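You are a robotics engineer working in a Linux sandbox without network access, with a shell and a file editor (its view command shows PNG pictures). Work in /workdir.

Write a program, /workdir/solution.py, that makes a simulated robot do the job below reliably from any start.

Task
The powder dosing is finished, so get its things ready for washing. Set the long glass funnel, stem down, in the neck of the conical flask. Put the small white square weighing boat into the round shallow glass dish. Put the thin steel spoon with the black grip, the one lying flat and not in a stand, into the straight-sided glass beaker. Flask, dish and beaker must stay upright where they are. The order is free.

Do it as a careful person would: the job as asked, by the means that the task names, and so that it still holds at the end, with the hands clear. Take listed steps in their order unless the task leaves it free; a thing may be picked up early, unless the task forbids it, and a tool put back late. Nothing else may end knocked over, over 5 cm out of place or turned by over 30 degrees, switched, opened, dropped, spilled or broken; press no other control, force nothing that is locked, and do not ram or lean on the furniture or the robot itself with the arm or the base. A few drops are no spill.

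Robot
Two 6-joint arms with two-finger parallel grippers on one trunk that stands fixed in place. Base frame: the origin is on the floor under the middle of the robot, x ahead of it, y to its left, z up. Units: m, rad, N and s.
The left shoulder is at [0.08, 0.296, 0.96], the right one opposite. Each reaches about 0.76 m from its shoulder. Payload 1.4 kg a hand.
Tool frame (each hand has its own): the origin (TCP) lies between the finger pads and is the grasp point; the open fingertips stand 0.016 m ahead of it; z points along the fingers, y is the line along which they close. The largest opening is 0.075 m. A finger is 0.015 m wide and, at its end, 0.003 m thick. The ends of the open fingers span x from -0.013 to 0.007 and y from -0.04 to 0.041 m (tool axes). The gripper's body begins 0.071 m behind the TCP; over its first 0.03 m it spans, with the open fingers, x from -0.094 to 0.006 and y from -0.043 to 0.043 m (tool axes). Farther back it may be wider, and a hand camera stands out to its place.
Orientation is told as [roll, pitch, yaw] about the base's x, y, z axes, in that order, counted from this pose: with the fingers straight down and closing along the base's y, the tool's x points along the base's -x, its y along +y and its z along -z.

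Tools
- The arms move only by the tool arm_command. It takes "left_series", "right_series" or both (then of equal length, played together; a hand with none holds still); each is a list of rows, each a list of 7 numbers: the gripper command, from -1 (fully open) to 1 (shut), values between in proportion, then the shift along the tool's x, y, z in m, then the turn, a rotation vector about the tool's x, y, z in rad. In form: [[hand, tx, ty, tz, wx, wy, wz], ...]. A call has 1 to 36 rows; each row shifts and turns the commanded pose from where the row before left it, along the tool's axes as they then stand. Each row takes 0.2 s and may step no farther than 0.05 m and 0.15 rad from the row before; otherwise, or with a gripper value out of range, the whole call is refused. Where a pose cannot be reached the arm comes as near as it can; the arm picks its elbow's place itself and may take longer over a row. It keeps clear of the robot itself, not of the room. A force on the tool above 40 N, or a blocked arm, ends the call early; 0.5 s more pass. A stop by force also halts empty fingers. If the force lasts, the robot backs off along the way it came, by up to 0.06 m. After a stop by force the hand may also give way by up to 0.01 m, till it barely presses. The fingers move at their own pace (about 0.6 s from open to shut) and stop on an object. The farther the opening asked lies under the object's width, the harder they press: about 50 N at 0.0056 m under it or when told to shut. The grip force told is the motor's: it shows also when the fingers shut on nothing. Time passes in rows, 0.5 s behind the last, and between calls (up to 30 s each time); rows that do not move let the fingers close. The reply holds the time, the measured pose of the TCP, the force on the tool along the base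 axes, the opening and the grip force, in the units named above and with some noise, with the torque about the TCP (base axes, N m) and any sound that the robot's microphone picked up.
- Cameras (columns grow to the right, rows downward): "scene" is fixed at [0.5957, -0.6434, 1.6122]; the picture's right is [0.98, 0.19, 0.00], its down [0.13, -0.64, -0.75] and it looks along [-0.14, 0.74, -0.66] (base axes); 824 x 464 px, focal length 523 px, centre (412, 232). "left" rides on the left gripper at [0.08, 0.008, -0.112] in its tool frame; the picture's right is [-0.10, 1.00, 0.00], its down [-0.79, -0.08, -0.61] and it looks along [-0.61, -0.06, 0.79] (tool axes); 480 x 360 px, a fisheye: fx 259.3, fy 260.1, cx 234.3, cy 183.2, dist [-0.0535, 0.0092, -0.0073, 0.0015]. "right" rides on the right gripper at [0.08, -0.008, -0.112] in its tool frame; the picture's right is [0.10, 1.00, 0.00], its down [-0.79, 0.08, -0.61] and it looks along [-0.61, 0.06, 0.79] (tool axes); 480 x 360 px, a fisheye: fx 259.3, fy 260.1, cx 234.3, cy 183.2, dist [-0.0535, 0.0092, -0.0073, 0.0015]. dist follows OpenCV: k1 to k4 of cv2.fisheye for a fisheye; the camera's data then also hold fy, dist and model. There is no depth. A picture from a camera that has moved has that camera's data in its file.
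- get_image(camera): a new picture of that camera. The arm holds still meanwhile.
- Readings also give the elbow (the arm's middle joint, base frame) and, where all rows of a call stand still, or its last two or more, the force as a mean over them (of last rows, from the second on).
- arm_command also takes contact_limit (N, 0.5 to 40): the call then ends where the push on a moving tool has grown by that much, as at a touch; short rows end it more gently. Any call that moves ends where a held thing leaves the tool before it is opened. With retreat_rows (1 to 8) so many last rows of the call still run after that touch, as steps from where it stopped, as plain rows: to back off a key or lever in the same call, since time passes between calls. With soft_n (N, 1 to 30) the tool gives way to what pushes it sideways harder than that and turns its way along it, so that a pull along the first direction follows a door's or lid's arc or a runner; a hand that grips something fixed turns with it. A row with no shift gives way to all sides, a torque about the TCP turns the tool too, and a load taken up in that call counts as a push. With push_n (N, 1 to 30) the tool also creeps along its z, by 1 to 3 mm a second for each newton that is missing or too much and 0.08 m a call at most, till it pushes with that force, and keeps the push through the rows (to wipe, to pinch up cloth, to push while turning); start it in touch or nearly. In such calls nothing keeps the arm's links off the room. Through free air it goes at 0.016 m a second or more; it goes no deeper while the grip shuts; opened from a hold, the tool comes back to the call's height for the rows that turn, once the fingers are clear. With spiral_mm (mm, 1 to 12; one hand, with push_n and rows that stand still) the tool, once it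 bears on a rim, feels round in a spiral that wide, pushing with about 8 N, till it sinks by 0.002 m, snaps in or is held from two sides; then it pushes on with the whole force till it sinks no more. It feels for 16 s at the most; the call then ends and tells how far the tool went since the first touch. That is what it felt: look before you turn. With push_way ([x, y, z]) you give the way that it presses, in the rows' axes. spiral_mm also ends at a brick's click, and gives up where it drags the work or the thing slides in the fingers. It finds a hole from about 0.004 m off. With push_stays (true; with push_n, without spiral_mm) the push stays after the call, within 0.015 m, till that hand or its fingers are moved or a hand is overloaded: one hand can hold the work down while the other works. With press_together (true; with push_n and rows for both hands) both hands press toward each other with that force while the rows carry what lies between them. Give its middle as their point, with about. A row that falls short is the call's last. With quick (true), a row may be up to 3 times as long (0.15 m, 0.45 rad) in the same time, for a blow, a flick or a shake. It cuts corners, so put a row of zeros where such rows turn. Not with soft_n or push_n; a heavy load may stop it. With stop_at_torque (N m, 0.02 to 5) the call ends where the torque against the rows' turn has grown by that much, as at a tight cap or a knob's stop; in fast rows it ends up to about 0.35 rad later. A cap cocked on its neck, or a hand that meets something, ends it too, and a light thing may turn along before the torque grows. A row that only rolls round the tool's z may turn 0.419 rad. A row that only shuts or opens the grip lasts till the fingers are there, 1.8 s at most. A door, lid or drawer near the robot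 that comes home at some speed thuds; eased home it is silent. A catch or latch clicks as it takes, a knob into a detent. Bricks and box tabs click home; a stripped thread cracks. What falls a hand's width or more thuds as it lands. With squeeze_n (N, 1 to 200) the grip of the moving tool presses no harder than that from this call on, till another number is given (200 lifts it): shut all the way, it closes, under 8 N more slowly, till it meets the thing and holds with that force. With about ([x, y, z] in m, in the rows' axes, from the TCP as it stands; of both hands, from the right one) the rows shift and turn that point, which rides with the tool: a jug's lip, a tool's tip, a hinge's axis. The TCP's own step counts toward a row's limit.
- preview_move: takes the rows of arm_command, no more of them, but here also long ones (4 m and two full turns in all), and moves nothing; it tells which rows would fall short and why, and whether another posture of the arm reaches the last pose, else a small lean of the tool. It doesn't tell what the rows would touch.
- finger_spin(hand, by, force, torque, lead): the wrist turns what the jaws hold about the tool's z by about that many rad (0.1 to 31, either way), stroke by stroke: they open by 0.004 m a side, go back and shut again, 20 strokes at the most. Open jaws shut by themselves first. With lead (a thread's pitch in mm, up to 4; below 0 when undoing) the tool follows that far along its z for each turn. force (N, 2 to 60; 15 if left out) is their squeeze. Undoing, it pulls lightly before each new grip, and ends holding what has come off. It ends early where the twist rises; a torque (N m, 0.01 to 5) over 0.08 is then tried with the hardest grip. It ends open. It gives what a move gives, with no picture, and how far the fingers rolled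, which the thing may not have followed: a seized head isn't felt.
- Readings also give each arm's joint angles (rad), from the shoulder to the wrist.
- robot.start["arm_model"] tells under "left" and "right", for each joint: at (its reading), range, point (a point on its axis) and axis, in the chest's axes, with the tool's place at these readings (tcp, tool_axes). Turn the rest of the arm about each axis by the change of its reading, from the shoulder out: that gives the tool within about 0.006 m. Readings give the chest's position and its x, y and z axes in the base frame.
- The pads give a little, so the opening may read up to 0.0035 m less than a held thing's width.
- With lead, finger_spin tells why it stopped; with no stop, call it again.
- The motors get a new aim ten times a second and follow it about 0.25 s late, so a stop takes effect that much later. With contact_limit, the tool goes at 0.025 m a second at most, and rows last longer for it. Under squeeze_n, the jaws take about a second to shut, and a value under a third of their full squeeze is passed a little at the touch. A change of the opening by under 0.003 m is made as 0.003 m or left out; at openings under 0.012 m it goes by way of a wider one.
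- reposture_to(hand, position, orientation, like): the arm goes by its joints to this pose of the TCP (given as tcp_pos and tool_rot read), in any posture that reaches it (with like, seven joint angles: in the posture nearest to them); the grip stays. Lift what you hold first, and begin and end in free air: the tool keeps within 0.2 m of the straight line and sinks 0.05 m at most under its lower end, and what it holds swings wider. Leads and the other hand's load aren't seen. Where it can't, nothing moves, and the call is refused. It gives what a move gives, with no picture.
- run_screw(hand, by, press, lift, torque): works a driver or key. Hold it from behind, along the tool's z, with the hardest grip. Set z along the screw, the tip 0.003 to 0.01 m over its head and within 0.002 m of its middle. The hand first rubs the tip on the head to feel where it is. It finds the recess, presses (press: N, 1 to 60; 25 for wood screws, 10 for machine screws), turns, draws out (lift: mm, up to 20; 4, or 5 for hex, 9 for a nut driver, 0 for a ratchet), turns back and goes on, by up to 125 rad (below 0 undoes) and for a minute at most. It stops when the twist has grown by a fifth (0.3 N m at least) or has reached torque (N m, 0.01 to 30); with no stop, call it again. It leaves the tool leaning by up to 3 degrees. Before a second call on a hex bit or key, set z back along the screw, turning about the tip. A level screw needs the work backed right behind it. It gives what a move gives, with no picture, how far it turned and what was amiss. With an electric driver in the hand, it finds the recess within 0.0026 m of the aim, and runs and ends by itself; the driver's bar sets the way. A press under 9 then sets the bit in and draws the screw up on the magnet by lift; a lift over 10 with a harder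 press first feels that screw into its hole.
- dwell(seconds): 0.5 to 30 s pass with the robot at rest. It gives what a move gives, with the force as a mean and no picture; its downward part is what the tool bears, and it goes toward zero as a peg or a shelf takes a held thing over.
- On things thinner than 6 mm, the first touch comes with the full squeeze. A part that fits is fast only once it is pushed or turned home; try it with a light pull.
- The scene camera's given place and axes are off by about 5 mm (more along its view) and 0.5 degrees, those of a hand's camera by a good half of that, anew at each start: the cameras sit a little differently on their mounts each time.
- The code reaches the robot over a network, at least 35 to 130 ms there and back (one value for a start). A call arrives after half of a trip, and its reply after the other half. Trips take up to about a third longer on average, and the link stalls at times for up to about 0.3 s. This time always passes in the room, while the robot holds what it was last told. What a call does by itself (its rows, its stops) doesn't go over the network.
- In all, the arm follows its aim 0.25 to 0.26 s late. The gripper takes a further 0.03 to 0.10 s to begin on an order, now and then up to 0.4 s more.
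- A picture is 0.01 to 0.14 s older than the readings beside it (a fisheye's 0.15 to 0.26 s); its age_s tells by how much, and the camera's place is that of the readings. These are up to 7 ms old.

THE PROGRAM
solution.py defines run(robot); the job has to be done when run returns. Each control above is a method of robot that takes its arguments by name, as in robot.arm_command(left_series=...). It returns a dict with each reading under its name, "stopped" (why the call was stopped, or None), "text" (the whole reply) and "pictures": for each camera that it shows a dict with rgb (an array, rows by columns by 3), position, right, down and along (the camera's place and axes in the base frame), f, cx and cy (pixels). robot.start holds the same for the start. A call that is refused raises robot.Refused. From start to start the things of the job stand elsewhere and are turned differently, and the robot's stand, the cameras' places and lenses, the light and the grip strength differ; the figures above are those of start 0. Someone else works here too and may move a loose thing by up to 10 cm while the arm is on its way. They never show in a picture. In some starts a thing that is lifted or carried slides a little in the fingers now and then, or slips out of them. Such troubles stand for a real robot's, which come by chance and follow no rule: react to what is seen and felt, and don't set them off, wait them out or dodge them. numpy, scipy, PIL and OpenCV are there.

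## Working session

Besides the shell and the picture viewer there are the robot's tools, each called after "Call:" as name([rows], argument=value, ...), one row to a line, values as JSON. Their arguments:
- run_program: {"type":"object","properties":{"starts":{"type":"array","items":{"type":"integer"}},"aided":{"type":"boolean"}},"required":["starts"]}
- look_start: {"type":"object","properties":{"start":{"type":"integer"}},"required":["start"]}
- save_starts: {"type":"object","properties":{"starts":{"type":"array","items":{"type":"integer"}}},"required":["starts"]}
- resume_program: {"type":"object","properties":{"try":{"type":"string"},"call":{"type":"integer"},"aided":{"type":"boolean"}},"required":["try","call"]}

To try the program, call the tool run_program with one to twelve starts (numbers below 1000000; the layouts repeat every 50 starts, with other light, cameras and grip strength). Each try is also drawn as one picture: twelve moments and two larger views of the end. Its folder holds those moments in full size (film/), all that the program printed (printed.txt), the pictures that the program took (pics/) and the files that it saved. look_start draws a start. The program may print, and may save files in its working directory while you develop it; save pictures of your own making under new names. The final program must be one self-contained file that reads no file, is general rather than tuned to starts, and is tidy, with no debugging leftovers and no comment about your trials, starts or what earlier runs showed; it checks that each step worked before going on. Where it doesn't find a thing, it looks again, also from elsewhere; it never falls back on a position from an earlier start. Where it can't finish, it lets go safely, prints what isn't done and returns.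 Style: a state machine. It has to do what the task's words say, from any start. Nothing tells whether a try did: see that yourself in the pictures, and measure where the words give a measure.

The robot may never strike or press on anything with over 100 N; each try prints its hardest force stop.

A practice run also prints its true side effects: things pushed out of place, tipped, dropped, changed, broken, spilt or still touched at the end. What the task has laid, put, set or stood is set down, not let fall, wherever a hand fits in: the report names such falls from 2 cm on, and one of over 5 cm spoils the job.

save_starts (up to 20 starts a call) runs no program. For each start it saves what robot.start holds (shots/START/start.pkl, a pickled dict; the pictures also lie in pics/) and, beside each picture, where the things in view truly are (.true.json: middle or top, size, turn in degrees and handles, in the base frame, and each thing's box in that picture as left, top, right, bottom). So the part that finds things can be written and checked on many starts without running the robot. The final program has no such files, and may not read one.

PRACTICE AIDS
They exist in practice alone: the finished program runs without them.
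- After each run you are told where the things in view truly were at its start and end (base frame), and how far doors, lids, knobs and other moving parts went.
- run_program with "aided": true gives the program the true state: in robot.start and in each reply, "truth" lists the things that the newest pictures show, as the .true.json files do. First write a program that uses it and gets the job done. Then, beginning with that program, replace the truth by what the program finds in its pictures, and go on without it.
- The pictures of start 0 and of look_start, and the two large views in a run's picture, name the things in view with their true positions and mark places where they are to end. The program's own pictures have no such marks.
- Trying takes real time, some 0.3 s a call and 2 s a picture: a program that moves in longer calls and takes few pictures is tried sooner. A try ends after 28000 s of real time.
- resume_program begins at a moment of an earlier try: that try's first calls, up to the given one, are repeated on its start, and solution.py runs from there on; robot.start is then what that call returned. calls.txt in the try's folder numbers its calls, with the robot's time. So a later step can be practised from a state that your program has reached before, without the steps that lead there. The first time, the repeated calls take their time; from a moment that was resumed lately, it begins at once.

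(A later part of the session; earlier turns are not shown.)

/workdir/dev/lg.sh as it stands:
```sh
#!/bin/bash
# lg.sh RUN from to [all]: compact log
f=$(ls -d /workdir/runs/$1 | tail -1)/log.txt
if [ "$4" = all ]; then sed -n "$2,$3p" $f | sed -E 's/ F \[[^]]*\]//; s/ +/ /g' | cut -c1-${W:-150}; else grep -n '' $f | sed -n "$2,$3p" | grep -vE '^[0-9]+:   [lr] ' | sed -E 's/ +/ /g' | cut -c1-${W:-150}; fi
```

```bash
cd /workdir; cat parts/p2_vision.py
```

```text
# ------------------------------------------------------------------------ outlines of things

LINE, STEP, SHINE = 0, 1, 2      # a dark line; an edge that is darker to its left; a bright line
FUNNEL_STEM, FUNNEL_CONE = 0.142, 0.094
SPOON_GRIP = np.array([0.014, 0.016, 0.0125])             # half sizes
SPOON_LENGTH = 0.1115                                     # from the grip's middle to the bowl's end
FLASK_HEIGHT, BEAKER_HEIGHT = 0.145, 0.095


def ring(radius, height, count, kind):
    angle = (np.arange(count) + 0.5) * 2 * np.pi / count
    c, s = np.cos(angle), np.sin(angle)
    points = np.stack([radius * c, radius * s, height + 0 * c], -1)
    return points, np.stack([-s, c, 0 * c], -1), kind, 1.0


def flanks(eye, low, high, count):
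    """Both silhouette lines of a cone between two (radius, height) pairs, as seen from eye."""
    share = np.tile((np.arange(count) + 0.5) / count, 2)
    radius, height = low[0] + share * (high[0] - low[0]), low[1] + share * (high[1] - low[1])
    slope = (high[0] - low[0]) / (high[1] - low[1])
    x, y, z = (eye[..., k, None] for k in range(3))
    cosine = (low[0] + slope * (z - low[1])) / np.hypot(x, y)
    angle = np.arctan2(y, x) + np.repeat([1, -1], count) * np.arccos(np.clip(cosine, -1, 1))
    c, s = np.cos(angle), np.sin(angle)
    points = np.stack([radius * c, radius * s, height + 0 * c], -1)
    return points, np.stack([slope * c, slope * s, 1 + 0 * c], -1), LINE, np.abs(cosine) < 0.95


def block(eye, half, count):
    """The edges of a dark box that lie on its silhouette, as seen from eye."""
    parts = []
    for along, sign_a, sign_b in itertools.product(range(3), (1, -1), (1, -1)):
        a, b = (along + 1) % 3, (along + 2) % 3
        points = np.zeros((count, 3))
        points[:, along] = half[along] * 1.7 * ((np.arange(count) + 0.5) / count - 0.5)
        points[:, a], points[:, b] = sign_a * half[a], sign_b * half[b]
        way = (sign_a * eye[..., a] > half[a]) * 1.0 - (sign_b * eye[..., b] > half[b])
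        tangent = (way * sign_a * sign_b)[..., None, None] * np.eye(3)[along]
        parts.append((points, tangent, STEP, np.abs(way)[..., None]))
    return parts


def square(half, height, count, kind):
    run = ((np.arange(count) + 0.5) / count - 0.5) * 1.6 * half
    side = np.stack([half + 0 * run, run, height + 0 * run], -1)
    quarters = spin(2, np.arange(4) * np.pi / 2)
    return [(side @ q.T, q[:, 1] * (-1 if kind == STEP else 1), kind, 1.0) for q in quarters]


FINGER_EDGE = np.array([[-0.042, 0.0375, -0.0375], [-0.0254, 0.0375, -0.0125], [-0.0154, 0.0375, 0.003],
                        [-0.0039, 0.0375, 0.0146], [0.006, 0.039, 0.0184], [0.006, 0.042, 0.003],
                        [0.006, 0.0446, -0.012], [0.006, 0.0526, -0.031], [0.006, 0.0608, -0.0507],
                        [0.006, 0.0613, -0.059]])


def gripper_edges():
    """The silhouette of the open fingers as their own camera sees it."""
    parts = []
    for side in (1, -1):
        for a, b, count in zip(FINGER_EDGE, FINGER_EDGE[1:], (6, 4, 3, 2, 3, 3, 4, 4, 2)):
            points = (a + np.outer((np.arange(count) + 0.5) / count, b - a)) * [1, side, 1]
            parts.append((points, -side * unit(b - a) * [1, side, 1], STEP, 1.0))
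    return parts


def outline(name, eye):
    """Points, tangents, kinds and weights of a thing's visible curves, in its own frame."""
    if name == "dish":
        parts = [ring(0.043, 0.0128, 48, LINE)]
    elif name == "beaker":
        parts = [ring(0.0345, 0.095, 40, LINE), flanks(eye, (0.0323, 0.01), (0.0323, 0.08), 8),
                 ring(0.0346, 0.002, 16, STEP)]
    elif name == "flask":
        parts = [ring(0.017, 0.1434, 24, LINE), flanks(eye, (0.0151, 0.108), (0.0151, 0.135), 3),
                 flanks(eye, (0.0384, 0.008), (0.0151, 0.107), 10), ring(0.0416, 0.002, 24, STEP)]
    elif name == "funnel":
        parts = [ring(0.0442, 0.0932, 36, LINE), flanks(eye, (0.0045, 0.0), (0.0407, 0.09), 12),
                 flanks(eye, (0.0039, -FUNNEL_STEM), (0.0039, 0.0), 14)]
    elif name == "boat":
        parts = square(0.0236, 0.01, 6, STEP) + square(0.0218, 0.01, 6, SHINE)
    elif name == "upturned boat":
        parts = square(0.0195, 0.01, 12, STEP)
    elif name == "gripper":
        parts = gripper_edges()
    else:
        rod = np.outer(np.linspace(-0.105, -0.02, 14), UP)
        half = [0.0119, 0.0154, 0.011] if name == "spoon" else [0.0154, 0.0119, 0.011]
        clear = np.linalg.norm(np.cross(rod, unit(eye[..., None, :] - rod)), axis=-1) > 0.014      # of the grip
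        parts = block(eye, np.array(half), 4) + [(rod, UP, LINE, clear)]
    shapes = [eye.shape[:-1] + (part[0].shape[-2],) for part in parts]
    points, tangents = (np.concatenate([np.broadcast_to(part[k], shape + (3,))
                                        for part, shape in zip(parts, shapes)], -2) for k in (0, 1))
    kinds = np.concatenate([np.full(shape[-1], part[2]) for part, shape in zip(parts, shapes)])
    weights = np.concatenate([np.broadcast_to(part[3], shape) for part, shape in zip(parts, shapes)], -1)
    return points, tangents, kinds, weights * 1.0


# How things rest on the bench: outline, height and tilt of their frame. All but the first follow a fall.
POSTURES = {"boat": (("boat", 0.0, 0), ("upturned boat", 0.0, 0)),
            "spoon": (("spoon", SPOON_GRIP[0], 90), ("spoon on edge", SPOON_GRIP[1], 90),
                      ("spoon", 0.0145, 130), ("spoon", SPOON_GRIP[2], 180)),
            "funnel": (("funnel", 0.0285, 80),),
            **{name: ((name, 0.0, 0),) for name in ("dish", "beaker", "flask")}}


def resting(posture, x, y, yaw):
    """Poses of a thing on the bench; a funnel or spoon that lies has its z along yaw."""
    x, y, yaw = np.broadcast_arrays(x, y, yaw)
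    return np.stack([x, y, BENCH + posture[1] + 0 * x], -1), spin(2, yaw) @ spin(1, posture[2] * DEG)


def yaw_of(pose):
    return np.arctan2(-pose[1][0, 1], pose[1][1, 1])


# ---------------------------------------------------------------------------------- pictures

class Belief:
    """All unknowns as one Gaussian; each is a deviation in units of its first spread."""

    def __init__(self):
        self.mean, self.covariance = np.zeros(0), np.zeros((0, 0))

    def claim(self, count):
        slots = np.arange(count) + len(self.mean)
        self.mean, self.covariance = np.pad(self.mean, (0, count)), np.pad(self.covariance, (0, count))
        self.forget(slots)
        return slots

    def forget(self, slots, kept=0.0):
        """Lets these unknowns take new values, which keep the given share of the old ones."""
        self.mean[slots] *= kept
        self.covariance[slots] *= kept
        self.covariance[:, slots] *= kept
        self.covariance[slots, slots] += 1 - kept ** 2

    def loosen(self, slots, by):
        self.covariance[slots, slots] += np.square(by)

    @contextlib.contextmanager
    def supposing(self):
        """What is taken in meanwhile is dropped again."""
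        saved = self.mean.copy(), self.covariance.copy()
        yield
        self.mean, self.covariance = saved

    def draws(self, slots, count, rng):
        """Random states in which these slots vary; the first one is the mean."""
        root = np.linalg.cholesky(self.covariance[np.ix_(slots, slots)] + 1e-12 * np.eye(len(slots)))
        states = np.tile(self.mean, (count, 1))
        states[1:, slots] += 1.2 * rng.normal(size=(count - 1, len(slots))) @ root.T
        return states

    def fit(self, pairs, start=None, windows=(3, 2.5, 2, 1.5, 1.5, 1), keep=False):
        """The state in which outlines and pictures of the (view, thing) pairs agree best, and
        how unlikely it was beforehand. With keep, the belief takes it in."""
        bodies = list({id(body): body for pair in pairs for body in pair}.values())
        slots = np.unique(np.concatenate([body.slots for body in bodies]))
        before = np.linalg.inv(self.covariance[np.ix_(slots, slots)])
        state = (self.mean if start is None else start).copy()
        nudges = np.zeros((len(slots) + 1, len(state)))
        nudges[1 + np.arange(len(slots)), slots] = 1e-4
        for window in windows:
            poses, twists = {}, {}
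            for body in bodies:
                p, r = body.pose_at(state + nudges)
                change = r[1:] @ r[0].T
                poses[id(body)] = p[0], r[0]
                twists[id(body)] = np.c_[p[1:] - p[0], change[:, 2, 1], change[:, 0, 2], change[:, 1, 0]].T / 1e-4
            normal, pull = before.copy(), before @ (self.mean - state)[slots]
            for view, thing in pairs:
                offsets, weights, slopes, points = view.offsets(thing.shape, poses[id(thing)], poses[id(view)], window)
                jacobian = sum(sign * np.hstack([slopes, np.cross(points - poses[id(body)][0], slopes)])
                               @ twists[id(body)] for body, sign in ((thing, 1), (view, -1)))
                normal += jacobian.T @ (jacobian * weights[:, None])
                pull += jacobian.T @ (weights * offsets)
            state[slots] += np.linalg.solve(normal, pull)
        step = (state - self.mean)[slots]
        if keep:
            gain = self.covariance[:, slots] @ before
            self.mean = self.mean + gain @ step
            self.covariance -= gain @ (self.covariance[np.ix_(slots, slots)] - np.linalg.inv(normal)) @ gain.T
            self.covariance = (self.covariance + self.covariance.T) / 2
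        return state, step @ before @ step


class Body:
    """Something with an uncertain pose: pose_at(states) depends on these slots of the state."""

    def __init__(self, name, slots, pose_at):
        self.name, self.shape, self.slots, self.pose_at = name, name, slots, pose_at


def camera_pose(picture):
    axes = np.array([picture["right"], picture["down"], picture["along"]], float).T
    return np.array(picture["position"], float), Rotation.from_matrix(axes).as_matrix()


class View(Body):
    """A picture with its line and edge maps; its pose is that of the camera."""

    WAYS = 12                                                       # orientations per half turn

    def __init__(self, picture, camera):
        super().__init__(camera.name, camera.slots, camera.pose_at)
        self.focal = np.array([picture["f"], picture.get("fy", picture["f"])])
        self.centre = np.array([picture["cx"], picture["cy"]]) - 0.5
        self.fisheye = picture["dist"] if picture.get("model") == "fisheye" else None
        self.gray = np.asarray(picture["rgb"], np.float32).mean(2)
        self.usable = np.zeros(self.gray.shape, np.uint8)
        self.usable[3:-3, 3:-3] = 1
        if self.fisheye is not None:
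            y, x = np.indices(self.gray.shape)
            rim = (cv2.blur(self.gray, (3, 3)) < 12) & (np.hypot(x - self.centre[0], y - self.centre[1]) > 220)
            self.usable[cv2.dilate(rim.astype(np.uint8), np.ones((11, 11))) > 0] = 0
        self.filter()

    def against(self, gray, usable):
        """This view without the fine detail that an earlier picture of the same fixed camera showed too."""
        view = copy.copy(self)
        view.usable = self.usable & usable
        gain = np.median(((self.gray + 1) / (gray + 1))[view.usable > 0])
        view.gray = np.maximum(self.gray - gain * (gray - cv2.GaussianBlur(gray, (0, 0), 6)), 0)
        view.filter(any_line=True)
        return view

    def filter(self, any_line=False):
        """Fills the maps [kind, orientation, row, column] of strength over the grain."""
        level = cv2.GaussianBlur(self.gray, (0, 0), 3) + 30
        bright = level > np.percentile(level, 55)
        y, x = np.mgrid[-6:7, -6:7].astype(np.float32)

        def responses(width, order):
            out = []
            for angle in np.arange(self.WAYS) * np.pi / self.WAYS:
                across = (x * np.cos(angle) + y * np.sin(angle)) / width
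                bell = np.exp(-0.5 * (across ** 2 + ((y * np.cos(angle) - x * np.sin(angle)) / 2) ** 2))
                kernel = bell * (across if order == 1 else across ** 2 - (bell * across ** 2).sum() / bell.sum())
                out.append(cv2.filter2D(self.gray, -1, kernel / np.abs(kernel).sum()) / level)
            out = np.array(out)
            return out / max(1.48 * np.median(np.abs(out[::3, bright])), 0.002)

        ridge, edge = responses(0.9, 2), responses(0.9, 1)
        dark = np.maximum(ridge - 0.4 * np.abs(edge), 0.3 * np.abs(edge))
        shine = -ridge - 0.2 * np.abs(edge)
        self.strength = np.empty((4 * self.WAYS,) + self.gray.shape, np.float16)
        self.evidence = np.empty(self.strength.shape, np.uint8)     # 127 stands for certainty
        for k, layer in enumerate(itertools.chain(np.maximum(dark, shine) if any_line else dark, edge, -edge, shine)):
            self.strength[k], self.evidence[k] = layer, 127.5 - 381 / (np.maximum(layer, 1) + 2)
        self.busy = np.maximum(self.evidence.max(0) / 127 - 0.25, 0)
        self.merits = {}

    def merit(self, slack):
        """Evidence over the clutter around it, for outlines that may lie slack pixels off."""
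        if slack not in self.merits:
            disc = cv2.getStructuringElement(cv2.MORPH_ELLIPSE, (2 * slack + 1, 2 * slack + 1))
            wide = np.array([cv2.dilate(layer, disc) for layer in self.evidence], np.int8)
            for a, b in ((0, 1), (1, 3), (3, 4)):
                group = wide[a * self.WAYS:b * self.WAYS]
                group -= np.rint(cv2.GaussianBlur(group.mean(0, np.float32), (0, 0), 4 + slack)).astype(np.int8)
            self.merits[slack] = wide
        return self.merits[slack]

    def project(self, points):
        """Pixels of points given in the camera's frame."""
        flat, depth = points[..., :2], points[..., 2]
        if self.fisheye is None:
            scale = 1 / np.maximum(depth, 1e-3)
        else:
            radius = np.hypot(flat[..., 0], flat[..., 1]) + 1e-9
            angle = np.arctan2(radius, depth)
            k, s = self.fisheye, np.minimum(angle, 1.3) ** 2
            scale = angle * (1 + s * (k[0] + s * (k[1] + s * (k[2] + s * k[3])))) / radius
        return flat * scale[..., None] * self.focal + self.centre

    def cell(self, pixels):
        rows, columns = self.gray.shape
        return (np.clip(pixels[..., 1] + 0.5, 0, rows - 1).astype(int),
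                np.clip(pixels[..., 0] + 0.5, 0, columns - 1).astype(int))

    def hide(self, balls, camera, margin):
        """Marks what lies behind (or around) these balls as not usable."""
        centres = (balls[:, :3] - camera[0]) @ camera[1]
        distance = np.linalg.norm(centres, axis=1)
        ahead = (centres[:, 2] > 0.3 * distance) & (distance > 0.03)
        radii = (balls[:, 3] + margin) / distance * self.focal[0]
        if self.fisheye is None:
            radii *= (distance / np.maximum(centres[:, 2], 1e-3)) ** 1.5
        for pixel, radius in zip(self.project(centres[ahead]), radii[ahead]):
            cv2.circle(self.usable, (int(pixel[0]), int(pixel[1])), int(radius + 2), 0, -1)

    def hide_hull(self, points, camera):
        inside = (points - camera[0]) @ camera[1]
        if inside[:, 2].min() > 0.01:
            hull = cv2.convexHull(self.project(inside).astype(np.int32))
            cv2.fillConvexPoly(self.usable, hull, 0)
            cv2.polylines(self.usable, [hull], True, 0, 5)

    def trace(self, name, seen, every=1):
        """Pixels, normals, map layers, weights and points of a thing at pose seen (camera frame)."""
        points, tangents, kinds, weights = outline(name, inverse(seen)[0])
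        back = np.swapaxes(seen[1], -1, -2)
        points = points[..., ::every, :] @ back + seen[0][..., None, :]
        pixels = self.project(points)
        way = self.project(points + 1e-3 * (tangents[..., ::every, :] @ back)) - pixels
        angle = np.arctan2(way[..., 0], -way[..., 1])
        sector = np.rint(angle * self.WAYS / np.pi).astype(int)
        kinds = kinds[::every]
        layers = np.array([0, 1, 3])[kinds] * self.WAYS + sector % (np.array([1, 2, 1])[kinds] * self.WAYS)
        return pixels, angle, layers, weights[..., ::every], points

    def match(self, name, pose, camera, slack=1, every=1):
        """Mean merit of a thing's outline at the poses, and the share of it that is in view."""
        pixels, _, layers, weights, _ = self.trace(name, compose(inverse(camera), pose), every)
        cell = self.cell(pixels)
        shown = weights * self.usable[cell]
        total = weights.sum(-1) + 1e-9
        return (self.merit(slack)[(layers,) + cell] * shown).sum(-1) / (127 * total), shown.sum(-1) / total

    def doubt(self, name, pose, camera):
        """What speaks against a find: a grip that is not black, no plain bench round a boat or dish."""
        seen = compose(inverse(camera), pose)

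        def cells(points):
            return self.cell(self.project(points @ np.swapaxes(seen[1], -1, -2) + seen[0][..., None, :]))

        if "spoon" in name:
            grip = self.gray[cells(np.vstack([np.eye(3), -np.eye(3)]) * 0.006)].mean(-1)
            bench = self.gray[cells(np.array(list(itertools.product([0.014], (-0.04, 0.04), (-0.08, -0.04, 0, 0.04)))))]
            return np.clip(1.5 * (grip / (np.median(bench, -1) + 1) - 0.35), 0, 0.5)
        if name not in ("boat", "upturned boat", "dish"):
            return 0 * pose[0][..., 0]
        halo = 9 * np.linalg.norm(seen[0], axis=-1)[..., None, None] / self.focal[0]
        around = cells(ring(1, 0, 20, LINE)[0] * ((0.044 if name == "dish" else 0.031) + halo) + 0.005 * UP)
        inside = self.gray[cells(ring(0.008, 0.005, 4, LINE)[0])].mean(-1)
        unlike = np.abs(np.log((np.median(self.gray[around], -1) + 1) / (inside + 1)))
        clutter = np.sort(np.where(self.usable[around], self.busy[around], 0.15), -1)[..., :14].mean(-1)
        return 1.5 * clutter + np.clip(2 * (unlike - 0.12), 0, 0.5) + 0.06 * (name == "upturned boat")

    def offsets(self, name, pose, camera, window):
        """How far the picture's curves lie beside the thing's outline, with weights and slopes."""
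        pixels, angle, layers, weights, points = self.trace(name, compose(inverse(camera), pose))
        normals = np.stack([np.cos(angle), np.sin(angle)], -1)
        steps = np.arange(-int(4 * window) - 2, int(4 * window) + 3) * 0.5
        rows, columns = self.gray.shape
        probe = np.clip(pixels[:, None] + steps[:, None] * normals[:, None], 0, (columns - 1.01, rows - 1.01))
        u, v = probe[..., 0].astype(int), probe[..., 1].astype(int)
        a, b = probe[..., 0] - u, probe[..., 1] - v
        layer, s = layers[:, None], self.strength
        profile = ((s[layer, v, u] * (1 - a) + s[layer, v, u + 1] * a) * (1 - b)
                   + (s[layer, v + 1, u] * (1 - a) + s[layer, v + 1, u + 1] * a) * b)
        before, here, after = profile[:, :-2], profile[:, 1:-1], profile[:, 2:]
        clear = np.maximum(here - 1, 0)
        peaks = (here >= before) * (here > after) * clear / (clear + 4) * np.exp(-0.5 * (steps[1:-1] / window) ** 2)
        best = np.arange(len(pixels)), peaks.argmax(1)
        bend = np.minimum(before[best] - 2 * here[best] + after[best], -1e-6)
        offsets = steps[1:-1][best[1]] + np.clip(0.25 * (before[best] - after[best]) / bend, -0.25, 0.25)
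        weights = weights * peaks[best] * self.usable[self.cell(pixels)]
        slopes = np.stack([((self.project(points + 1e-4 * axis) - pixels) * normals).sum(-1) / 1e-4
                           for axis in camera[1]], -1)
        return offsets, weights, slopes, points @ camera[1].T + camera[0]
```

```bash
cd /workdir; cat parts/p4_plan.py; cat dev/debug.py dev/drop.py
```

```text
# ---------------------------------------------------------------------------------- planning

PROFILES = {                                  # shells about each thing's z: radius + 1j * height
    "beaker": np.array([0.036, 0.036 + 0.095j]),
    "flask": np.array([0.042, 0.042 + 0.01j, 0.0165 + 0.107j, 0.0175 + 0.145j]),
    "dish": np.array([0.044, 0.044 + 0.014j]),
    "funnel": np.array([0.004 - 0.142j, 0.004, 0.045 + 0.094j, 0.094j]),
    "spoon": np.array([0.006 - 0.112j, 0.003 - 0.014j, 0.02 - 0.013j, 0.02 + 0.013j, 0.013j]),
    "boat": np.array([0.03, 0.03 + 0.01j, 0.01j])}
LOAD_BALLS = {
    "funnel": np.vstack([beads([0, 0, -0.138, 0.004], [0, 0, 0, 0.005], 11),
                         beads([0, 0, 0.02, 0.013], [0, 0, 0.065, 0.03], 3),
                         np.c_[ring(0.037, 0.087, 10, LINE)[0], np.full(10, 0.009)]]),
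    "spoon": np.vstack([beads([0, 0, -0.106, 0.006], [0, 0, -0.025, 0.004], 7), [[0, 0, 0, 0.016]]]),
    "boat": np.c_[ring(0.024, 0.005, 8, LINE)[0], np.full(8, 0.005)]}
WIDTH = {"boat": 0.045, "spoon": 0.032, "rod": 0.0014, "funnel": 0.0095}    # of the parts that are gripped
WIDE = {"boat": 0.07, "spoon": 0.052, "rod": 0.022, "funnel": 0.036}        # opening on the way to them
LOOSE = {"boat": 0.054, "spoon": 0.05, "funnel": 0.05}                      # and after letting go
STEM = {"spoon": "rod", "funnel": "funnel"}                                 # the parts that are round
FINGERTIP = np.array([0.006, 0, 0.018])
STEM_GRIP = 0.014                             # below the funnel's cone
LOW_END = {"boat": 0.0, "spoon": SPOON_LENGTH, "funnel": FUNNEL_STEM}
ENOUGH, PLENTY = 0.002, 0.02                  # margins of reach and clearance
NOBODY = np.zeros((0, 4))                     # no balls of another arm to keep clear of


class Trouble(Exception):
    """A step could not be done, or did not work."""


def pick_one(poses, index):
    return poses[0][index], poses[1][index]


def worth_of(margin):
    """The last millimetres of a margin count most."""
    return margin - 3 * np.maximum(0.008 - margin, 0)


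def grid(*ranges):
    return [values.ravel() for values in np.meshgrid(*ranges)]


def grips(name):
    """Ways to take a thing: tool poses in its frame, and what each costs over the best way."""
    if name == "boat":
        side, tilt = grid(np.arange(4) * 90, np.arange(20, 53, 4))
        axes = tool_axes(side * DEG, tilt * DEG)
        return (0.002 * UP - axes @ FINGERTIP, axes), 1e-4 * np.abs(tilt - 30)
    if name == "spoon":
        skew, roll, tilt = grid((-8, 0, 8), (-14, -7, 0, 7, 14), np.arange(3, 37, 3))
        axes = spin(0, skew * DEG) @ spin(2, roll * DEG) @ spin(1, (90 - tilt) * DEG)
        tips = np.stack([SPOON_GRIP[0] - 0.0035 - 0.0004 * np.abs(roll), 0 * tilt, 0.0003 * tilt], -1)
        return (tips - axes @ FINGERTIP, axes), 1e-4 * (np.abs(tilt - 15) + 5 * np.abs(roll) + 4 * np.abs(skew))
    roll, tilt = grid(np.arange(-45, 46, 15), np.arange(5, 31, 5))
    axes = spin(2, roll * DEG) @ spin(1, (90 - tilt) * DEG)
    return (-STEM_GRIP * UP - axes @ [-0.002, 0, 0.003], axes), 1e-4 * (np.abs(tilt - 15) + 0.7 * np.abs(roll))


def stem_grips(name):
    """Ways to take a fallen spoon by its rod or a funnel by its stem, each from all sides: tool
    poses [way, side] in the thing's frame, and their costs."""
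    places, tilts, depth = {"spoon": ((-0.04, -0.052, -0.064), np.arange(-40, 41, 20), 0.01),
                            "funnel": ((-0.017, -0.032, -0.047), (6, 14, 22, 30), 0.004)}[name]
    ways = np.array([way for way in itertools.product(places, tilts, (0, 180)) if way[1] >= 0 or way[2]])
    place, tilt, flip = ways.T[..., None]
    axes = spin(2, np.arange(0, 360, 15) * DEG) @ spin(0, flip * DEG) @ spin(1, (90 - tilt) * DEG)
    return (place[..., None] * UP - axes @ [-0.002, 0, depth], axes), 0.1 * (places[0] - place)


def roll_of(grip):
    """From which side, about the thing's z, the fingers come."""
    return np.arctan2(grip[1][1, 2], grip[1][0, 2])


def squared(part, seat):
    """A thing's pose in the tool frame once the closing fingers have centred and aligned it."""
    across = unit(seat[1][1] * [1, 1, 0]) if part in STEM.values() else np.rint(seat[1][1])
    return seat[0] * [1, 0, 1], turn(np.cross(seat[1] @ across, [0, 1, 0])) @ seat[1]


def above(grasp, height=0.035):
    """A pose from which the hand looks at a thing and goes down to it."""
    return shifted(grasp, height * UP - 0.025 * grasp[1][..., 2])


def lowering(name, grip, vessel, way, depth):
    """Tool poses that hold a thing over (depth 0) or down in (depth 1) its vessel.

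    way holds the fingers' heading, how far the thing's top leans that way, and how much the
    last pose is eased (0 to 1) for an arm that is short of room."""
    heading, lean, ease, depth = np.broadcast_arrays(*np.moveaxis(way, -1, 0), depth)
    if name == "funnel":                                              # it turns about the middle of the neck
        lean = lean * (1 - 0.8 * depth)
        ahead, height = 0 * depth, FLASK_HEIGHT - 0.01 + 0 * depth
        along = (1 - depth) * (FUNNEL_STEM + 0.022) + depth * (STEM_GRIP + 0.023)
    elif name == "spoon":                                             # the grip has to end inside the rim
        ahead, along = -depth * (0.005 + 0.05 * np.sin(lean)), SPOON_LENGTH + 0 * depth
        height = (1 - depth) * (BEAKER_HEIGHT + 0.02) + depth * (0.008 + 0.008 * ease)
    else:
        ahead, along, height = -0.006 * ease, 0 * depth, 0.0075 - 0.02 * np.sin(lean) + 0.03 * (1 - depth)
    facing = spin(2, heading)
    axes = facing @ spin(1, lean) @ spin(2, -roll_of(grip))
    position = vessel + ahead[..., None] * facing[..., 0] + height[..., None] * UP + along[..., None] * axes[..., 2]
    return compose((position, axes), grip)


def withdrawn(name, pose):
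    """Where the hand goes when it has let go."""
    back, up = {"boat": (0.02, 0.045), "spoon": (0.06, 0.02), "funnel": (0.07, 0.015)}[name]
    way = pose[1][..., 2] if name == "boat" else unit(pose[1][..., 2] * [1, 1, 0])
    return shifted(pose, up * UP - back * way)


class Planner:
    """Finds poses and paths that the arms reach and that touch nothing."""

    def __init__(self, world):
        self.world = world

    def other(self, arm):
        return next(other for other in self.world.arms.values() if other is not arm)

    def load_of(self, arm):
        return next(((thing.name, thing.seat()) for thing in self.world.things.values() if thing.holder is arm), None)

    def clearance(self, arm, joints, opening, load=None, work=(), others=None, beyond=0.01):
        """The least gap at each posture. The fingers and the load may come near the things named in work."""
        balls, tool = arm.balls(joints, opening), arm.frames(joints)[3]
        leeway = 0.014 * bool(work) * (np.linalg.norm(balls[..., :3] - tool[0][..., None, :], axis=-1) < 0.055)
        own = balls.shape[-2]
        if load:
            balls = np.concatenate([balls, placed(compose(tool, load[1]), LOAD_BALLS[load[0]])], -2)
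        points = balls[..., :3]
        gaps = points[..., 2] - BENCH + bool(work) * (np.arange(balls.shape[-2]) >= own)
        gaps[..., :own] += leeway
        free_to = np.full(gaps.shape, 0.585)          # the bench is taken to be free only up to the job's things
        for thing in self.world.things.values():
            if not thing.known:
                continue
            profile, (position, axes) = PROFILES[thing.name], thing.bed if thing.holder else thing.pose()
            far = max((position[0] + axes[0, 2] * profile.imag + profile.real * np.hypot(*axes[0, :2]))) + 0.025
            free_to = np.maximum(free_to, far - 1.2 * np.maximum(np.abs(points[..., 1] - position[1]) - 0.05, 0))
            if work[:1] == (thing.name,) or isinstance(thing.holder, Arm):
                continue
            position, axes = thing.pose()
            count = own if thing.name in work else None
            local = (points[..., :count, :] - position) @ axes
            flat = (np.hypot(local[..., 0], local[..., 1]) + 1j * local[..., 2])[..., None] - profile[:-1]
            steps = np.diff(profile)
            apart = np.abs(flat - np.clip((flat / steps).real, 0, 1) * steps).min(-1)
            gaps[..., :count] = np.minimum(gaps[..., :count], apart + (leeway if count else 0))
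        gaps = np.minimum(gaps, free_to + beyond - points[..., 0])
        if others is None:
            others = self.other(arm).balls(self.other(arm).joints, OPEN)
        flat = points.reshape(-1, 3)
        for ball in others[(np.abs(others[:, :3] - np.clip(others[:, :3], flat.min(0), flat.max(0))) < 0.1).all(1)]:
            gaps = np.minimum(gaps, np.linalg.norm(points - ball[:3], axis=-1) - ball[3] - 0.015)
        return (gaps - balls[..., 3]).min(-1)

    def margin(self, arm, poses, opening, load=None, work=(), others=None):
        """The lesser of reach and clearance at each tool pose, up to PLENTY."""
        joints, room = arm.solve(poses)
        room = np.array(np.minimum(room, PLENTY))
        near = room > -0.005
        if near.any():
            room[near] = np.minimum(room[near], self.clearance(arm, joints[near], opening, load, work, others))
        return room

    def placing(self, arm, name, grip, others=None):
        """The best way to put a thing, held so, into its vessel: worth, margin and way."""
        vessel = self.world.things[VESSEL[name]].pose()[0]
        straight = np.arctan2(*(vessel - arm_root(arm.hand))[1::-1])
        leans = np.array({"boat": [0, -5], "spoon": [16, 19, 22], "funnel": [0, -5, -10]}[name])
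        swing, lean, ease = grid(np.arange(-60, 61, 10), leans, [0] if name == "funnel" else [0, 0.5, 1])
        ways, work = np.stack([straight + swing * DEG, lean * DEG, ease], -1), (name, VESSEL[name])
        last = lowering(name, grip, vessel, ways, 1)
        margin = np.minimum(*(self.margin(arm, pose, LOOSE[name], None, work, others)
                              for pose in (last, withdrawn(name, last))))
        cost = 4e-5 * np.abs(swing) + 4e-4 * np.abs(lean - leans[0]) + 0.005 * ease
        best = np.argsort(cost - worth_of(margin))[:20]
        poses = lowering(name, grip, vessel, ways[best, None], np.array([0, 0.4, 0.8, 1]))
        margin = np.minimum(margin[best], self.margin(arm, poses, WIDTH[name], (name, inverse(grip)), work, others).min(1))
        worth = worth_of(margin) - cost[best]
        return worth.max(), margin[worth.argmax()], ways[best[worth.argmax()]]

    def grasping(self, arm, name, part, grasps, others=None):
        """The margin of grasps on the way down and while the fingers close."""
        stages = [(above(grasps), WIDE[part])] + [(grasps, opening) for opening in np.linspace(WIDE[part], WIDTH[part], 3)]
        return np.min([self.margin(arm, poses, opening, None, (name,), others) for poses, opening in stages], 0)

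    def taking(self, name, pose):
        """The best hand and grip for taking a thing and putting it into its vessel: margin, arm, grip, way."""
        ways, costs = grips(name)
        grasps, best = compose(pose, ways), (-np.inf, -np.inf, None, None, None)
        for arm in self.world.arms.values():
            margins = self.grasping(arm, name, name, grasps, NOBODY)
            worths = worth_of(margins) - 0.002 * np.abs(arm.solve(grasps)[0][:, 5])
            for k in np.argsort(costs - worths):
                if worths[k] - costs[k] > best[0] and margins[k] > -0.005:
                    grip = inverse(squared(name, inverse(pick_one(ways, k))))
                    worth, margin, way = self.placing(arm, name, grip, NOBODY)
                    worth = min(worths[k], worth) + 0.1 * (worths[k] + worth - 2 * PLENTY) - costs[k]
                    if worth > best[0]:
                        best = worth, min(margins[k], margin), arm, pick_one(ways, k), way
        return best[1:]

    def laying(self, arm, name, part, grip, others=None, floor=-np.inf):
        """The best place to lay a thing, held so, for a new grip: worth (if over floor), margin and tool pose."""
        here = self.world.things[name].pose()[0]
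        x, y, yaw = grid((0.41, 0.45, 0.49), np.clip(here[1], -0.3, 0.3) + np.arange(-0.16, 0.17, 0.04),
                         np.arange(-120, 121, 15) * DEG)
        places = resting(POSTURES[name][0], x + LOW_END[name] * np.maximum(np.cos(yaw), 0), y, yaw)
        poses = compose(shifted(places, (0.004 if part == "rod" else 0.002) * UP),
                        compose((np.zeros(3), spin(2, -roll_of(grip))), grip))
        margin = np.minimum(*(self.margin(arm, each, WIDE[part], (name, inverse(grip)), (name,), others)
                              for each in (poses, above(poses))))
        worths = worth_of(margin) - 0.008 * np.abs(yaw) - 0.02 * np.linalg.norm(places[0] - here, axis=1)
        best = floor, -np.inf, None
        for k in np.argsort(-worths)[:5]:
            if worths[k] > best[0]:
                worth = worths[k] + np.clip(self.taking(name, pick_one(places, k))[0] - 0.012, -0.02, 0)
                if worth > best[0]:
                    best = worth, margin[k], pick_one(poses, k)
        return best

    def relaying(self, thing):
        """The best hand and grip for taking a fallen spoon or funnel only to lay it anew: margin, arm, grip."""
        name, part = thing.name, STEM[thing.name]
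        ways, costs = stem_grips(name)
        grasps, best = compose(thing.pose(), ways), (-np.inf, -np.inf, None, None)
        for arm in self.world.arms.values():
            lowest = (placed(grasps, hand_balls(arm.hand, WIDE[part])) @ [0, 0, 1, -1]).min(-1)
            margins = np.where(lowest > BENCH - 0.001, self.grasping(arm, name, part, grasps, NOBODY), -1)
            worths = worth_of(margins) - costs - 0.008 * np.abs(grasps[1][..., 2, 1])
            for way in np.argsort(-worths.max(1)):
                k = way, worths[way].argmax()
                if margins[k] > -ENOUGH and worths[k] + PLENTY > best[0]:
                    worth, margin, pose = self.laying(arm, name, part, pick_one(ways, k), NOBODY, best[0] - worths[k])
                    if pose is not None:
                        best = worths[k] + worth, min(margins[k], margin), arm, pick_one(ways, k)
        return best[1:]

    def lookout(self, arm, point, along, others, used):
        """A pose from which this arm's camera sees a point from near by, if possible along a given
        line and away from the used places; or None."""
        straight = np.arctan2(*(point - arm_root(arm.hand))[1::-1])
        swing, tilt, distance = grid(np.arange(-45, 46, 15), (35, 45, 55, 65), (0.2, 0.25, 0.3, 0.36, 0.43))
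        axes = tool_axes(straight + swing * DEG, tilt * DEG)
        eye = point - distance[:, None] * (axes @ [-0.35, 0, 0.94])
        poses = eye - axes @ arm.mount[0], axes
        sight = point + np.linspace(0.3, 1, 12)[:, None, None] * (eye - point)
        free = (np.linalg.norm(sight[..., None, :] - others[:, :3], axis=-1) - others[:, 3]).min((0, 2))
        margin = self.margin(arm, poses, OPEN, others=others + [0, 0, 0, 0.02])
        worth = margin + 0.5 * np.minimum(free, 0.04) - 0.06 * distance + 0.015 * np.abs(unit(point - eye) @ along)
        worth -= sum(0.02 * (np.linalg.norm(poses[0] - place, axis=1) < 0.08) for place in used)
        worth = np.where(margin > 0.012, worth, -1)
        return pick_one(poses, worth.argmax()) if worth.max() > -1 else None

    def route(self, arm, goal):
        """A smooth path of joint angles to the goal that keeps its distance from everything."""
        share = np.linspace(0, 1, 31)[:, None]
        line = arm.joints + share * (goal - arm.joints)
        bulges = np.hstack([6.75 * share * (1 - share) ** 2, 6.75 * share ** 2 * (1 - share)])
        load, opening = self.load_of(arm), arm.opening
        plenty, beyond = (0.024, 0.024) if load and load[0] == "boat" else (0.035, 0.01)
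        ends = self.clearance(arm, line[[0, -1]], opening, load)
        wanted, least = (np.minimum(ends + slope * np.hstack([share, 1 - share]), most).min(1)
                         for slope, most in ((0.15, plenty), (0.1, 0.009)))
        lift = joints_for(arm.hand, shifted(links(arm.hand, line[[0, -1]])[3], 0.005 * UP))[0] - line[[0, -1]]
        bends, clear = np.arange(16)[:, None, None] * np.clip(lift, -0.04, 0.04), 0
        for sigma in (0.04, 0.1, 0.2, 0.15, 0.1, 0.06, 0.06, 0.3, 0.2, 0.15, 0.1, 0.06, 0.04, 0):
            paths = np.clip(line + bulges @ bends, np.minimum(JOINT_LOW + 0.03, line), np.maximum(JOINT_HIGH - 0.03, line))
            lack = np.maximum(wanted[1::2] - self.clearance(arm, paths[:, 1::2], opening, load, beyond=beyond), 0)
            height = links(arm.hand, paths)[3][0][..., 2].mean(1) * bool(load)          # a load is carried low
            k = (lack.max(1) + lack.mean(1) + 0.004 * np.square(bends).sum((1, 2)) + 0.2 * height).argmin()
            path, clear = paths[k], clear + (lack[k].max() < 0.008)
            if clear == 2 or not bends[k].any() and clear:
                break
            scatter = sigma * self.world.rng.normal(size=(32, 2, 6)) * [0.6, 1, 1, 1, 0.5, 0.5]
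            bends = np.vstack([bends[k] * np.linspace(0.4, 1, 4)[:, None, None], bends[k] + scatter])
        if (self.clearance(arm, path, opening, load, beyond=beyond) < least - 0.003).any():
            raise Trouble(f"no free path for the {arm.hand} arm")
        return path



# ================= development only =================
import pickle,time
np.set_printoptions(precision=4,suppress=True,linewidth=200)
_TN={'glass funnel':'funnel','conical flask':'flask','white weighing boat':'boat','petri dish':'dish','powder spoon':'spoon','lab beaker':'beaker'}
_D=dict(log=[],replies=[],notes=[],n=0,truth={},ims=[],state='',last={})
def PRINT(*a):
    if _D['log']: open('log.txt','a').write(_D['log'][-1]+'\n')
    _D['log'].append(' '.join(str(np.round(x,4)) if isinstance(x,float) else str(x).replace('\n','') for x in a))
def NOTE(v,t,m,s):
    if t is not _D['W'].trial: _D['notes'].append((v.name,t.name[:3],f'{m:.2f}'.replace('0.','.')+('' if s>.9 else 'RECAL' if s<-3.5 else 'TAKEN' if s<-2.5 else '?' if s<-1.5 else 'F' if s<0 else f'({s:.1f})'.replace('0.','.'))))
_wi=World.__init__
def _w(s,r): _D['W']=s;_wi(s,r)
World.__init__=_w
def STEP_NOTE(task,state): _D['state']=state.name;PRINT('==',state.name,'call',len(_D['replies']))
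def _true_pose(name,t):
    c=np.array(t['centre'])
    if name in('funnel','spoon'):
        R=spin(2,np.radians(t['yaw']+180))@spin(1,np.radians(t['tilt']));return c+R[:,2]*(FUNNEL_STEM-.118 if name=='funnel' else SPOON_LENGTH-.062),R
    return c-UP*t['size'][2]/2,spin(2,np.radians(t['yaw']))
def SHOW(W,views,pairs):
    for view in views: _show(W,view,pairs)
    _D['notes'].clear();_D['truth']={}
def _show(W,view,pairs):
    for v,t in pairs:
        if v.name==view.name and isinstance(t.holder,Arm) and t.name!='boat': view=v
    x=W.belief.mean;im=cv2.cvtColor((255*(view.gray/255)**.8).astype('u1'),cv2.COLOR_GRAY2BGR)
    im[...,0]=np.where(view.usable>0,im[...,0],np.minimum(im[...,0].astype(int)+50,255));im=cv2.resize(im,None,fx=2,fy=2,interpolation=cv2.INTER_CUBIC)
    for t in W.things.values():
        if not t.known: continue
        px,an,la,w,_=view.trace(t.shape,compose(inverse(view.pose_at(x)),t.pose()))
        for p,ww in zip(px,w):
            if ww>0 and abs(p).max()<3000: cv2.circle(im,(int((p[0]+.5)*8-2),int((p[1]+.5)*8-2)),6,(0,0,255) if t.sightings.get(view.name,-1)>=0 else (0,200,200),-1,cv2.LINE_AA,2)
    cv2.putText(im,f"{_D['n']} {_D['state']} {view.name}",(8,30),0,1,(0,160,0),2)
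    cv2.imwrite(f"v{_D['n']:03d}.jpg",im,[1,80])
    e=[];T=_D['truth'];_D['last'].update(T);L=_D['last']
    for n,t in W.things.items():
        if n in VESSEL and n in T and t.known and isinstance(t.holder,Arm) and VESSEL[n] in L:
            tp=_true_pose(n,T[n]);tv=_true_pose(VESSEL[n],L[VESSEL[n]])[0];p=t.pose();v=W.things[VESSEL[n]].pose()[0]
            z=p[1][:,2];tl=np.radians(T[n]['tilt']);z=unit(z*[1,1,0])*np.sin(tl)+UP*np.cos(tl)
            true=np.array(T[n]['centre'])-z*{'funnel':.118,'spoon':.062,'boat':.005}[n]-tv;bel=p[0]-LOW_END[n]*p[1][:,2]-v
            e.append(f"{n[:3]} tip{(true*1000).round(0)} err{((bel-true)*1000).round(0)} tilt {np.degrees(np.arccos(min(1,p[1][2,2]))):.0f}/{T[n]['tilt']}")
    N={}
    for c,n,m in _D['notes']:
        if c==view.name and m not in N.setdefault(n,[]): N[n].append(m)
    PRINT(f"v{_D['n']}",view.name,*(n+' '+','.join(m) for n,m in N.items()),'|',*e);_D['n']+=1
class _Spy:
    def __init__(s,r): s.r,s.start,s.Refused=r,r.start,r.Refused
    def get_image(s,**k):
        x=s.r.get_image(**k);_D['truth'].update({_TN.get(t['name']):t for t in x.get('truth',[])})
        _D['replies'].append(('get_image',k,{a:({c:{f:(cv2.imencode('.png',v)[1] if f=='rgb' else v) for f,v in p.items()} for c,p in b.items()} if a=='pictures' else b) for a,b in x.items()}));return x
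    def arm_command(s,**k):
        x=s.r.arm_command(**k);_D['replies'].append(('arm_command',k,x));h='left' if 'left_series' in k else 'right';rows=np.array(k[h+'_series'])
        extra=[l for l in x['text'].split('\n') if not l.startswith(('t:','left_','right_','chest','left joints','right joints'))]
        PRINT('  ',h[0],len(rows),'d%.1f'%(1000*np.linalg.norm(rows[:,1:4].sum(0))),'t',x['t'],'o',x[h+'_opening'],x[h+'_finger_force'],'z',x[h+'_tcp_pos'][2],*extra);return x
_settle,_glide=Driver.settle,Driver.glide
def _s(self,arm,pose,point=np.zeros(3),*a,**k):
    _settle(self,arm,pose,point,*a,**k);PRINT('   settled',(1000*self.miss(arm,pose,point)).round(1))
def _g(self,arm,pose,*a,**k):
    _glide(self,arm,pose,*a,**k);_D['log'][-1]+=' miss '+str((twist_between(pose,arm.pose())*spread(1000,1/DEG)).round(1))
Driver.settle,Driver.glide=_s,_g
_run=run
def run(robot):
    t0=time.process_time()
    try: _run(_Spy(robot))
    finally:
        import resource;PRINT('cpu',round(time.process_time()-t0),'MB',resource.getrusage(0).ru_maxrss//1024)
        open('log.txt','w').write('\n'.join(_D['log'])+'\n');pickle.dump((dict(robot.start),_D['replies']),open('log.pkl','wb'))

# ---- practice only: lets things fall during their first carry, to exercise the recovery
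DROPS=set(__DROPS__)
_ac=_Spy.arm_command
_sn=STEP_NOTE
def STEP_NOTE(task,state): _D['task']=task;_sn(task,state)
def _dropping(s,**k):
    t=_D.get('task');h='left' if 'left_series' in k else 'right';rows=k[h+'_series']
    if _D['state']=='CARRY' and t.thing.name in DROPS and t.arm.hand==h and len(rows)>6:
        DROPS.discard(t.thing.name);rng=np.random.default_rng(int(abs(s.start['pictures']['scene']['position'][0])*1e5)+len(DROPS)+__SEED__)
        n=int(rng.integers(1,max(2,int(len(rows)*(.3 if t.thing.name=='boat' else .5)))));o=1-2*(WIDTH[t.thing.name]+.012)/OPEN
        rows=rows[:n]+[[o]+r[1:] for r in rows[n:n+2]]+[[o]+[0.]*6]*2+[[1.]+[0.]*6]*8
        PRINT('DROP',t.thing.name,n)
        x=_ac(s,**{h+'_series':rows});x['stopped']='dropped on purpose';return x
    return _ac(s,**k)
_Spy.arm_command=_dropping
```

```bash
cd /workdir; ls runs | tail -12; ls runs/011_start2 | head -20; W=170 dev/lg.sh 011_start2 60 260
```

```text
010_start23
010_start31
010_start39
010_start9
011_start10
011_start11
011_start14
011_start19
011_start2
011_start31
011_start4
011_start6
calls.txt
film
film.png
log.pkl
log.txt
pics
printed.txt
solution.py
v000.jpg
v001.jpg
v002.jpg
v003.jpg
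v004.jpg
v005.jpg
v006.jpg
v007.jpg
v008.jpg
v009.jpg
v010.jpg
v011.jpg
60:== APPROACH call 38
63:v19 scene bea .53 fun .43(.4) spo .54(.8) |
64:v20 right bea .35(.8) fun .47(.9) fla .53(.3) spo .53(.9) |
65:== GRASP call 42
67:v21 right bea .30(.7),.29(.7),.27? fun .46(.8) fla .39(.6) spo .52(.9) |
69:v22 right bea .28(.8),.29(.8),.29? fun .40(.7) fla .34(.6),.33(.6),.24? spo .49(.9),.48(.9),.50F |
73: settled [ 0.1 -0.1 -3. ]
75:== LIFT call 50
77:== CARRY call 51
78:0.02 [0.9236 0.384 0.5 ]
79:DROP spoon 17
81:TROUBLE the right arm stopped: dropped on purpose
82:== RECOVER call 52
88:== SURVEY call 57
89:v23 scene bea .53 fun .49 fla .55 dis .54 boa .41 spo .60F,.59F,.36?,.59 |
90:v24 left bea .26,.25 fun .41 fla .36(.8) dis .43 boa .47 spo .53F,.54F,.47F,.31?,.49TAKEN,.54 |
91:v25 right bea .38 fun .40 fla .36(.8) dis .22,.21,.00? boa .34 spo .51F,.28?,.51 |
92:== CHOOSE call 60
93:spoon -0.0451 left
94:relay 0.02 [-0.0064 -0. -0.06 ] [-0.0082 -0.6427 -0.766 ]
95:== APPROACH call 60
98:v26 scene bea .54 fun .48 fla .56 dis .53(.4) spo .55 boa .37(.4) |
99:v27 left fun .42 fla .29 spo .49 |
100:== GRASP call 64
102:v28 left fun .40 fla .32,.33? spo .50(.7),.49(.7),.40?,.37?,.34?,.02? |
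104:v29 left fun .40(.8) fla .29,.30? spo .39(.5),.38(.5) |
105:v30 left fun .40(.8) fla .29,.30? spo .38(.5) |
106:v31 scene bea .53 fun .45 fla .55 dis .48(.5) spo .51(.8) |
107:v32 left fun .41(.8) fla .29 spo .35(.5) |
110: settled [ 0.5 -0.4 0.1]
112:== LIFT call 74
114:== CARRY call 75
115:== LAY_DOWN call 75
116:0.02 [ 0.4625 -0.024 0.9313] [ 0.6434 -0. -0.7655]
121: settled [ 0.3 -0.2 0.3]
124:== SURVEY call 81
125:v33 scene bea .52 fun -.08(.5),.07?,.16? fla .55 spo .46F,.43?,.49F,.30? |
126:v34 left bea .33 fun .02(.8),-.02(.9),.16?,.40F,.30TAKEN,.41 fla .52(.6) dis .26(.7),.28(.7),.02? boa .41 spo .54F,.52F,.40?,.37?,.25TAKEN,.54 |
127:v35 right bea .37 fun -.04(.8),.13?,.33?,.33(.8) fla .39(.7) dis .13(.7),.00? boa .34 spo .51F,.52F,.41?,.26?,.47 |
128:== CHOOSE call 84
131:spoon 0.009 right
132:== PREPARE call 86
133:v36 scene bea .53 fun .52(.7) fla .56 dis .54 boa .40 |
134:v37 left bea .26,.25,.26? fun .39 fla .47(.7) dis .40 spo .49,.48,.43?,.47F,.38?,.30? boa .44 |
135:== APPROACH call 88
138:v38 scene bea .52 fla .53(.8) dis .54 boa .43 spo .46(.3) |
139:v39 right bea .31(.6),.32(.6) fun .36 fla .60(.4) dis .42 spo .51(.8) boa .38 |
140:== GRASP call 92
142:v40 right bea .36(.5) fun .35 fla .61(.3) dis .30(.7),.03? spo .49(.9),.51F,.42?,.37? boa .39 |
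144:v41 right bea .39(.5) fun .34 fla .58(.3) dis .20(.6),.22(.6),.02? spo .47(.9),.49F,.35?,.39?,.32? boa .38(.7) |
148: settled [ 0.8 0. -3. ]
150:== LIFT call 100
152:== CARRY call 101
153:0.02 [0.7463 0.384 1. ]
156:== ALIGN call 103
158:v42 left bea .32,.32? spo .36(.6),.38(.6) | spo tip[ -7. -4. 140.] err[-0. -1. -1.] tilt 23/21
159:v43 scene fla .51 dis .54(.4) boa .32(.3) | spo tip[ -7. -4. 140.] err[-0. -1. -1.] tilt 23/21
160:v44 right fla .26(.3) | spo tip[ -7. -4. 140.] err[-0. -1. -1.] tilt 23/21
162: settled [1. 0.1 2.9]
163:v45 left bea .31,.31? spo .37(.7),.38(.7) | spo tip[ 0. 1. 118.] err[ 1. -3. -1.] tilt 21/20
164:v46 scene fla .50 dis .54(.4) boa .38(.4) | spo tip[ 0. 1. 118.] err[ 1. -3. -1.] tilt 21/20
165:v47 right fla .42(.4) | spo tip[ 0. 1. 118.] err[ 1. -3. -1.] tilt 21/20
166:== LOWER call 111
168:v48 left bea .30,.31? spo .37(.7) | spo tip[-6. -0. 77.] err[ 2. -4. 1.] tilt 22/20
170:v49 left bea .32,.32? spo .46(.7) | spo tip[-16. -10. 29.] err[ 1. -3. -2.] tilt 22/20
172: settled [ 1.8 -0.5 -0. ]
173:== RELEASE call 116
176:== CHECK call 118
177:v50 scene fla .49 dis .53(.4) spo .53(.5) boa .36(.4) |
178:v51 left bea .28 spo .50 |
179:v52 right bea .42(.6) fun .19(.8),.18(.8),.10?,.20? fla .28(.6) dis .27,.19,.44RECAL,.42 spo .35(.7),.36(.7) boa .28,.23 |
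180:{'scene': np.float64(0.28267716535433074), 'left': np.float64(0.25290095317032746), 'right': np.float64(0.11136107986501692)} [0.0162 0.0134 0.1035]
181:== CHOOSE call 121
185:funnel 0.014 right
186:== PREPARE call 124
187:v53 scene bea .45 fun .19(.7),.52F,.31TAKEN,.53(.7) fla .56 dis .54 spo .56 boa .41 |
189:v54 left bea .40 fun .62(.7) fla .42 spo .56 |
190:== APPROACH call 127
193:v55 scene bea .45 fun .23(.7),.21?,.24? fla .56 dis .55(.5) spo .57 boa .30(.4) |
194:v56 right fun .10(.6),.11(.6),.18?,.15? fla .16,.24? dis -.01(.7),.02? boa .07(.9) |
195:== GRASP call 131
197:v57 right fun .10(.6),.11(.6),.18?,.14? fla .17,.24? dis -.02(.7),.01(.6),.02? boa .06(.7),.06(.8) |
198:v58 right fun .09(.6),.06(.6),.18?,.14? fla .16,.17,.23? dis -.01(.6),.02? boa .06(.7),.07(.8) |
199:v59 scene bea .45 fun .25(.6),.22?,.23? fla .55 dis .56(.5) spo .57 boa .31(.5) |
200:v60 right fun .08(.6),.17?,.14? fla .18,.24? dis -.01(.6),-.00(.6),.03? boa .08(.8) |
202:v61 right fun .11(.6),.18(.5) fla .46(.6) dis .24(.5),.23(.5) |
203:v62 right fun .19(.5),.18(.5) fla .44(.6) dis .22(.5) |
204:v63 scene bea .45 fun .11(.5) fla .56 dis .55(.5) spo .58 boa .33(.6) |
205:v64 right fun .17(.5),.17(.4) fla .43(.6) dis .40(.3) |
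209:TROUBLE the right arm stopped: stopped in row 4 (right hand): the arm was blocked (hand on something outside); the commanded pose is now the measured one
210:== RECOVER call 144
216:== SURVEY call 149
217:v65 scene bea .45 fun .13(.7),.15(.7),.53F,.72TAKEN,.53(.8) fla .56 dis .54 spo .57 boa .41 |
218:v66 left bea .25,.09,.25? fun .44 fla .02(.5),.01(.5),.43RECAL,.43(.7) dis .13,.09,.42RECAL,.42 spo .23,.24 boa .30,.31 |
219:v67 right bea .35 fun .12,.29,.42 fla .45(.6) dis .23,.21,.00? spo .49 boa .35 |
220:== CHOOSE call 152
221:funnel 0.014 left
222:== PREPARE call 152
223:v68 scene bea .45 fun .53(.8) fla .56 dis .54 spo .57 boa .41 |
225:v69 right fun .53 fla .45 dis .39,.10? boa .25 |
226:== APPROACH call 155
229:v70 scene bea .43(.5) fun .34(.6),.31(.6) fla .55 |
230:v71 left fun .34(.6) fla .59(.4) dis .34,.05? boa .39 |
231:== GRASP call 159
233:v72 left fun .28(.5),.29(.5),.22? fla .59(.4) dis .39(.7) boa .48(.6) |
235:v73 left fun .34(.5),.33(.5),.21? fla .49(.6) dis .43(.5) boa .41(.5) |
237: settled [ 0.9 0.8 -0.8]
239:== LIFT call 165
241:== CARRY call 166
242:0.0152 [-0.4299 0. 0. ]
245:== ALIGN call 168
246:v74 right fla .43 dis .41 fun .18,.19 boa .24 | fun tip[-49. 15. 189.] err[-2. 5. 1.] tilt 37/36
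247:v75 scene bea .43(.5) fla .52 dis .48(.4) fun .17(.8),.14(.8),.35(.9) | fun tip[-49. 15. 189.] err[-2. 5. 1.] tilt 37/36
248:v76 left | fun tip[-49. 15. 189.] err[-2. 5. 1.] tilt 37/36
249:== CARRY call 171
250:-0.0241 [-1.1283 0. 0. ]
251:== LAY_DOWN call 171
253:0.0125 [ 0.5272 -0.0523 0.9393] [ 0.8107 -0. -0.5854]
258: settled [ 32.6 -36. 43.7]
```

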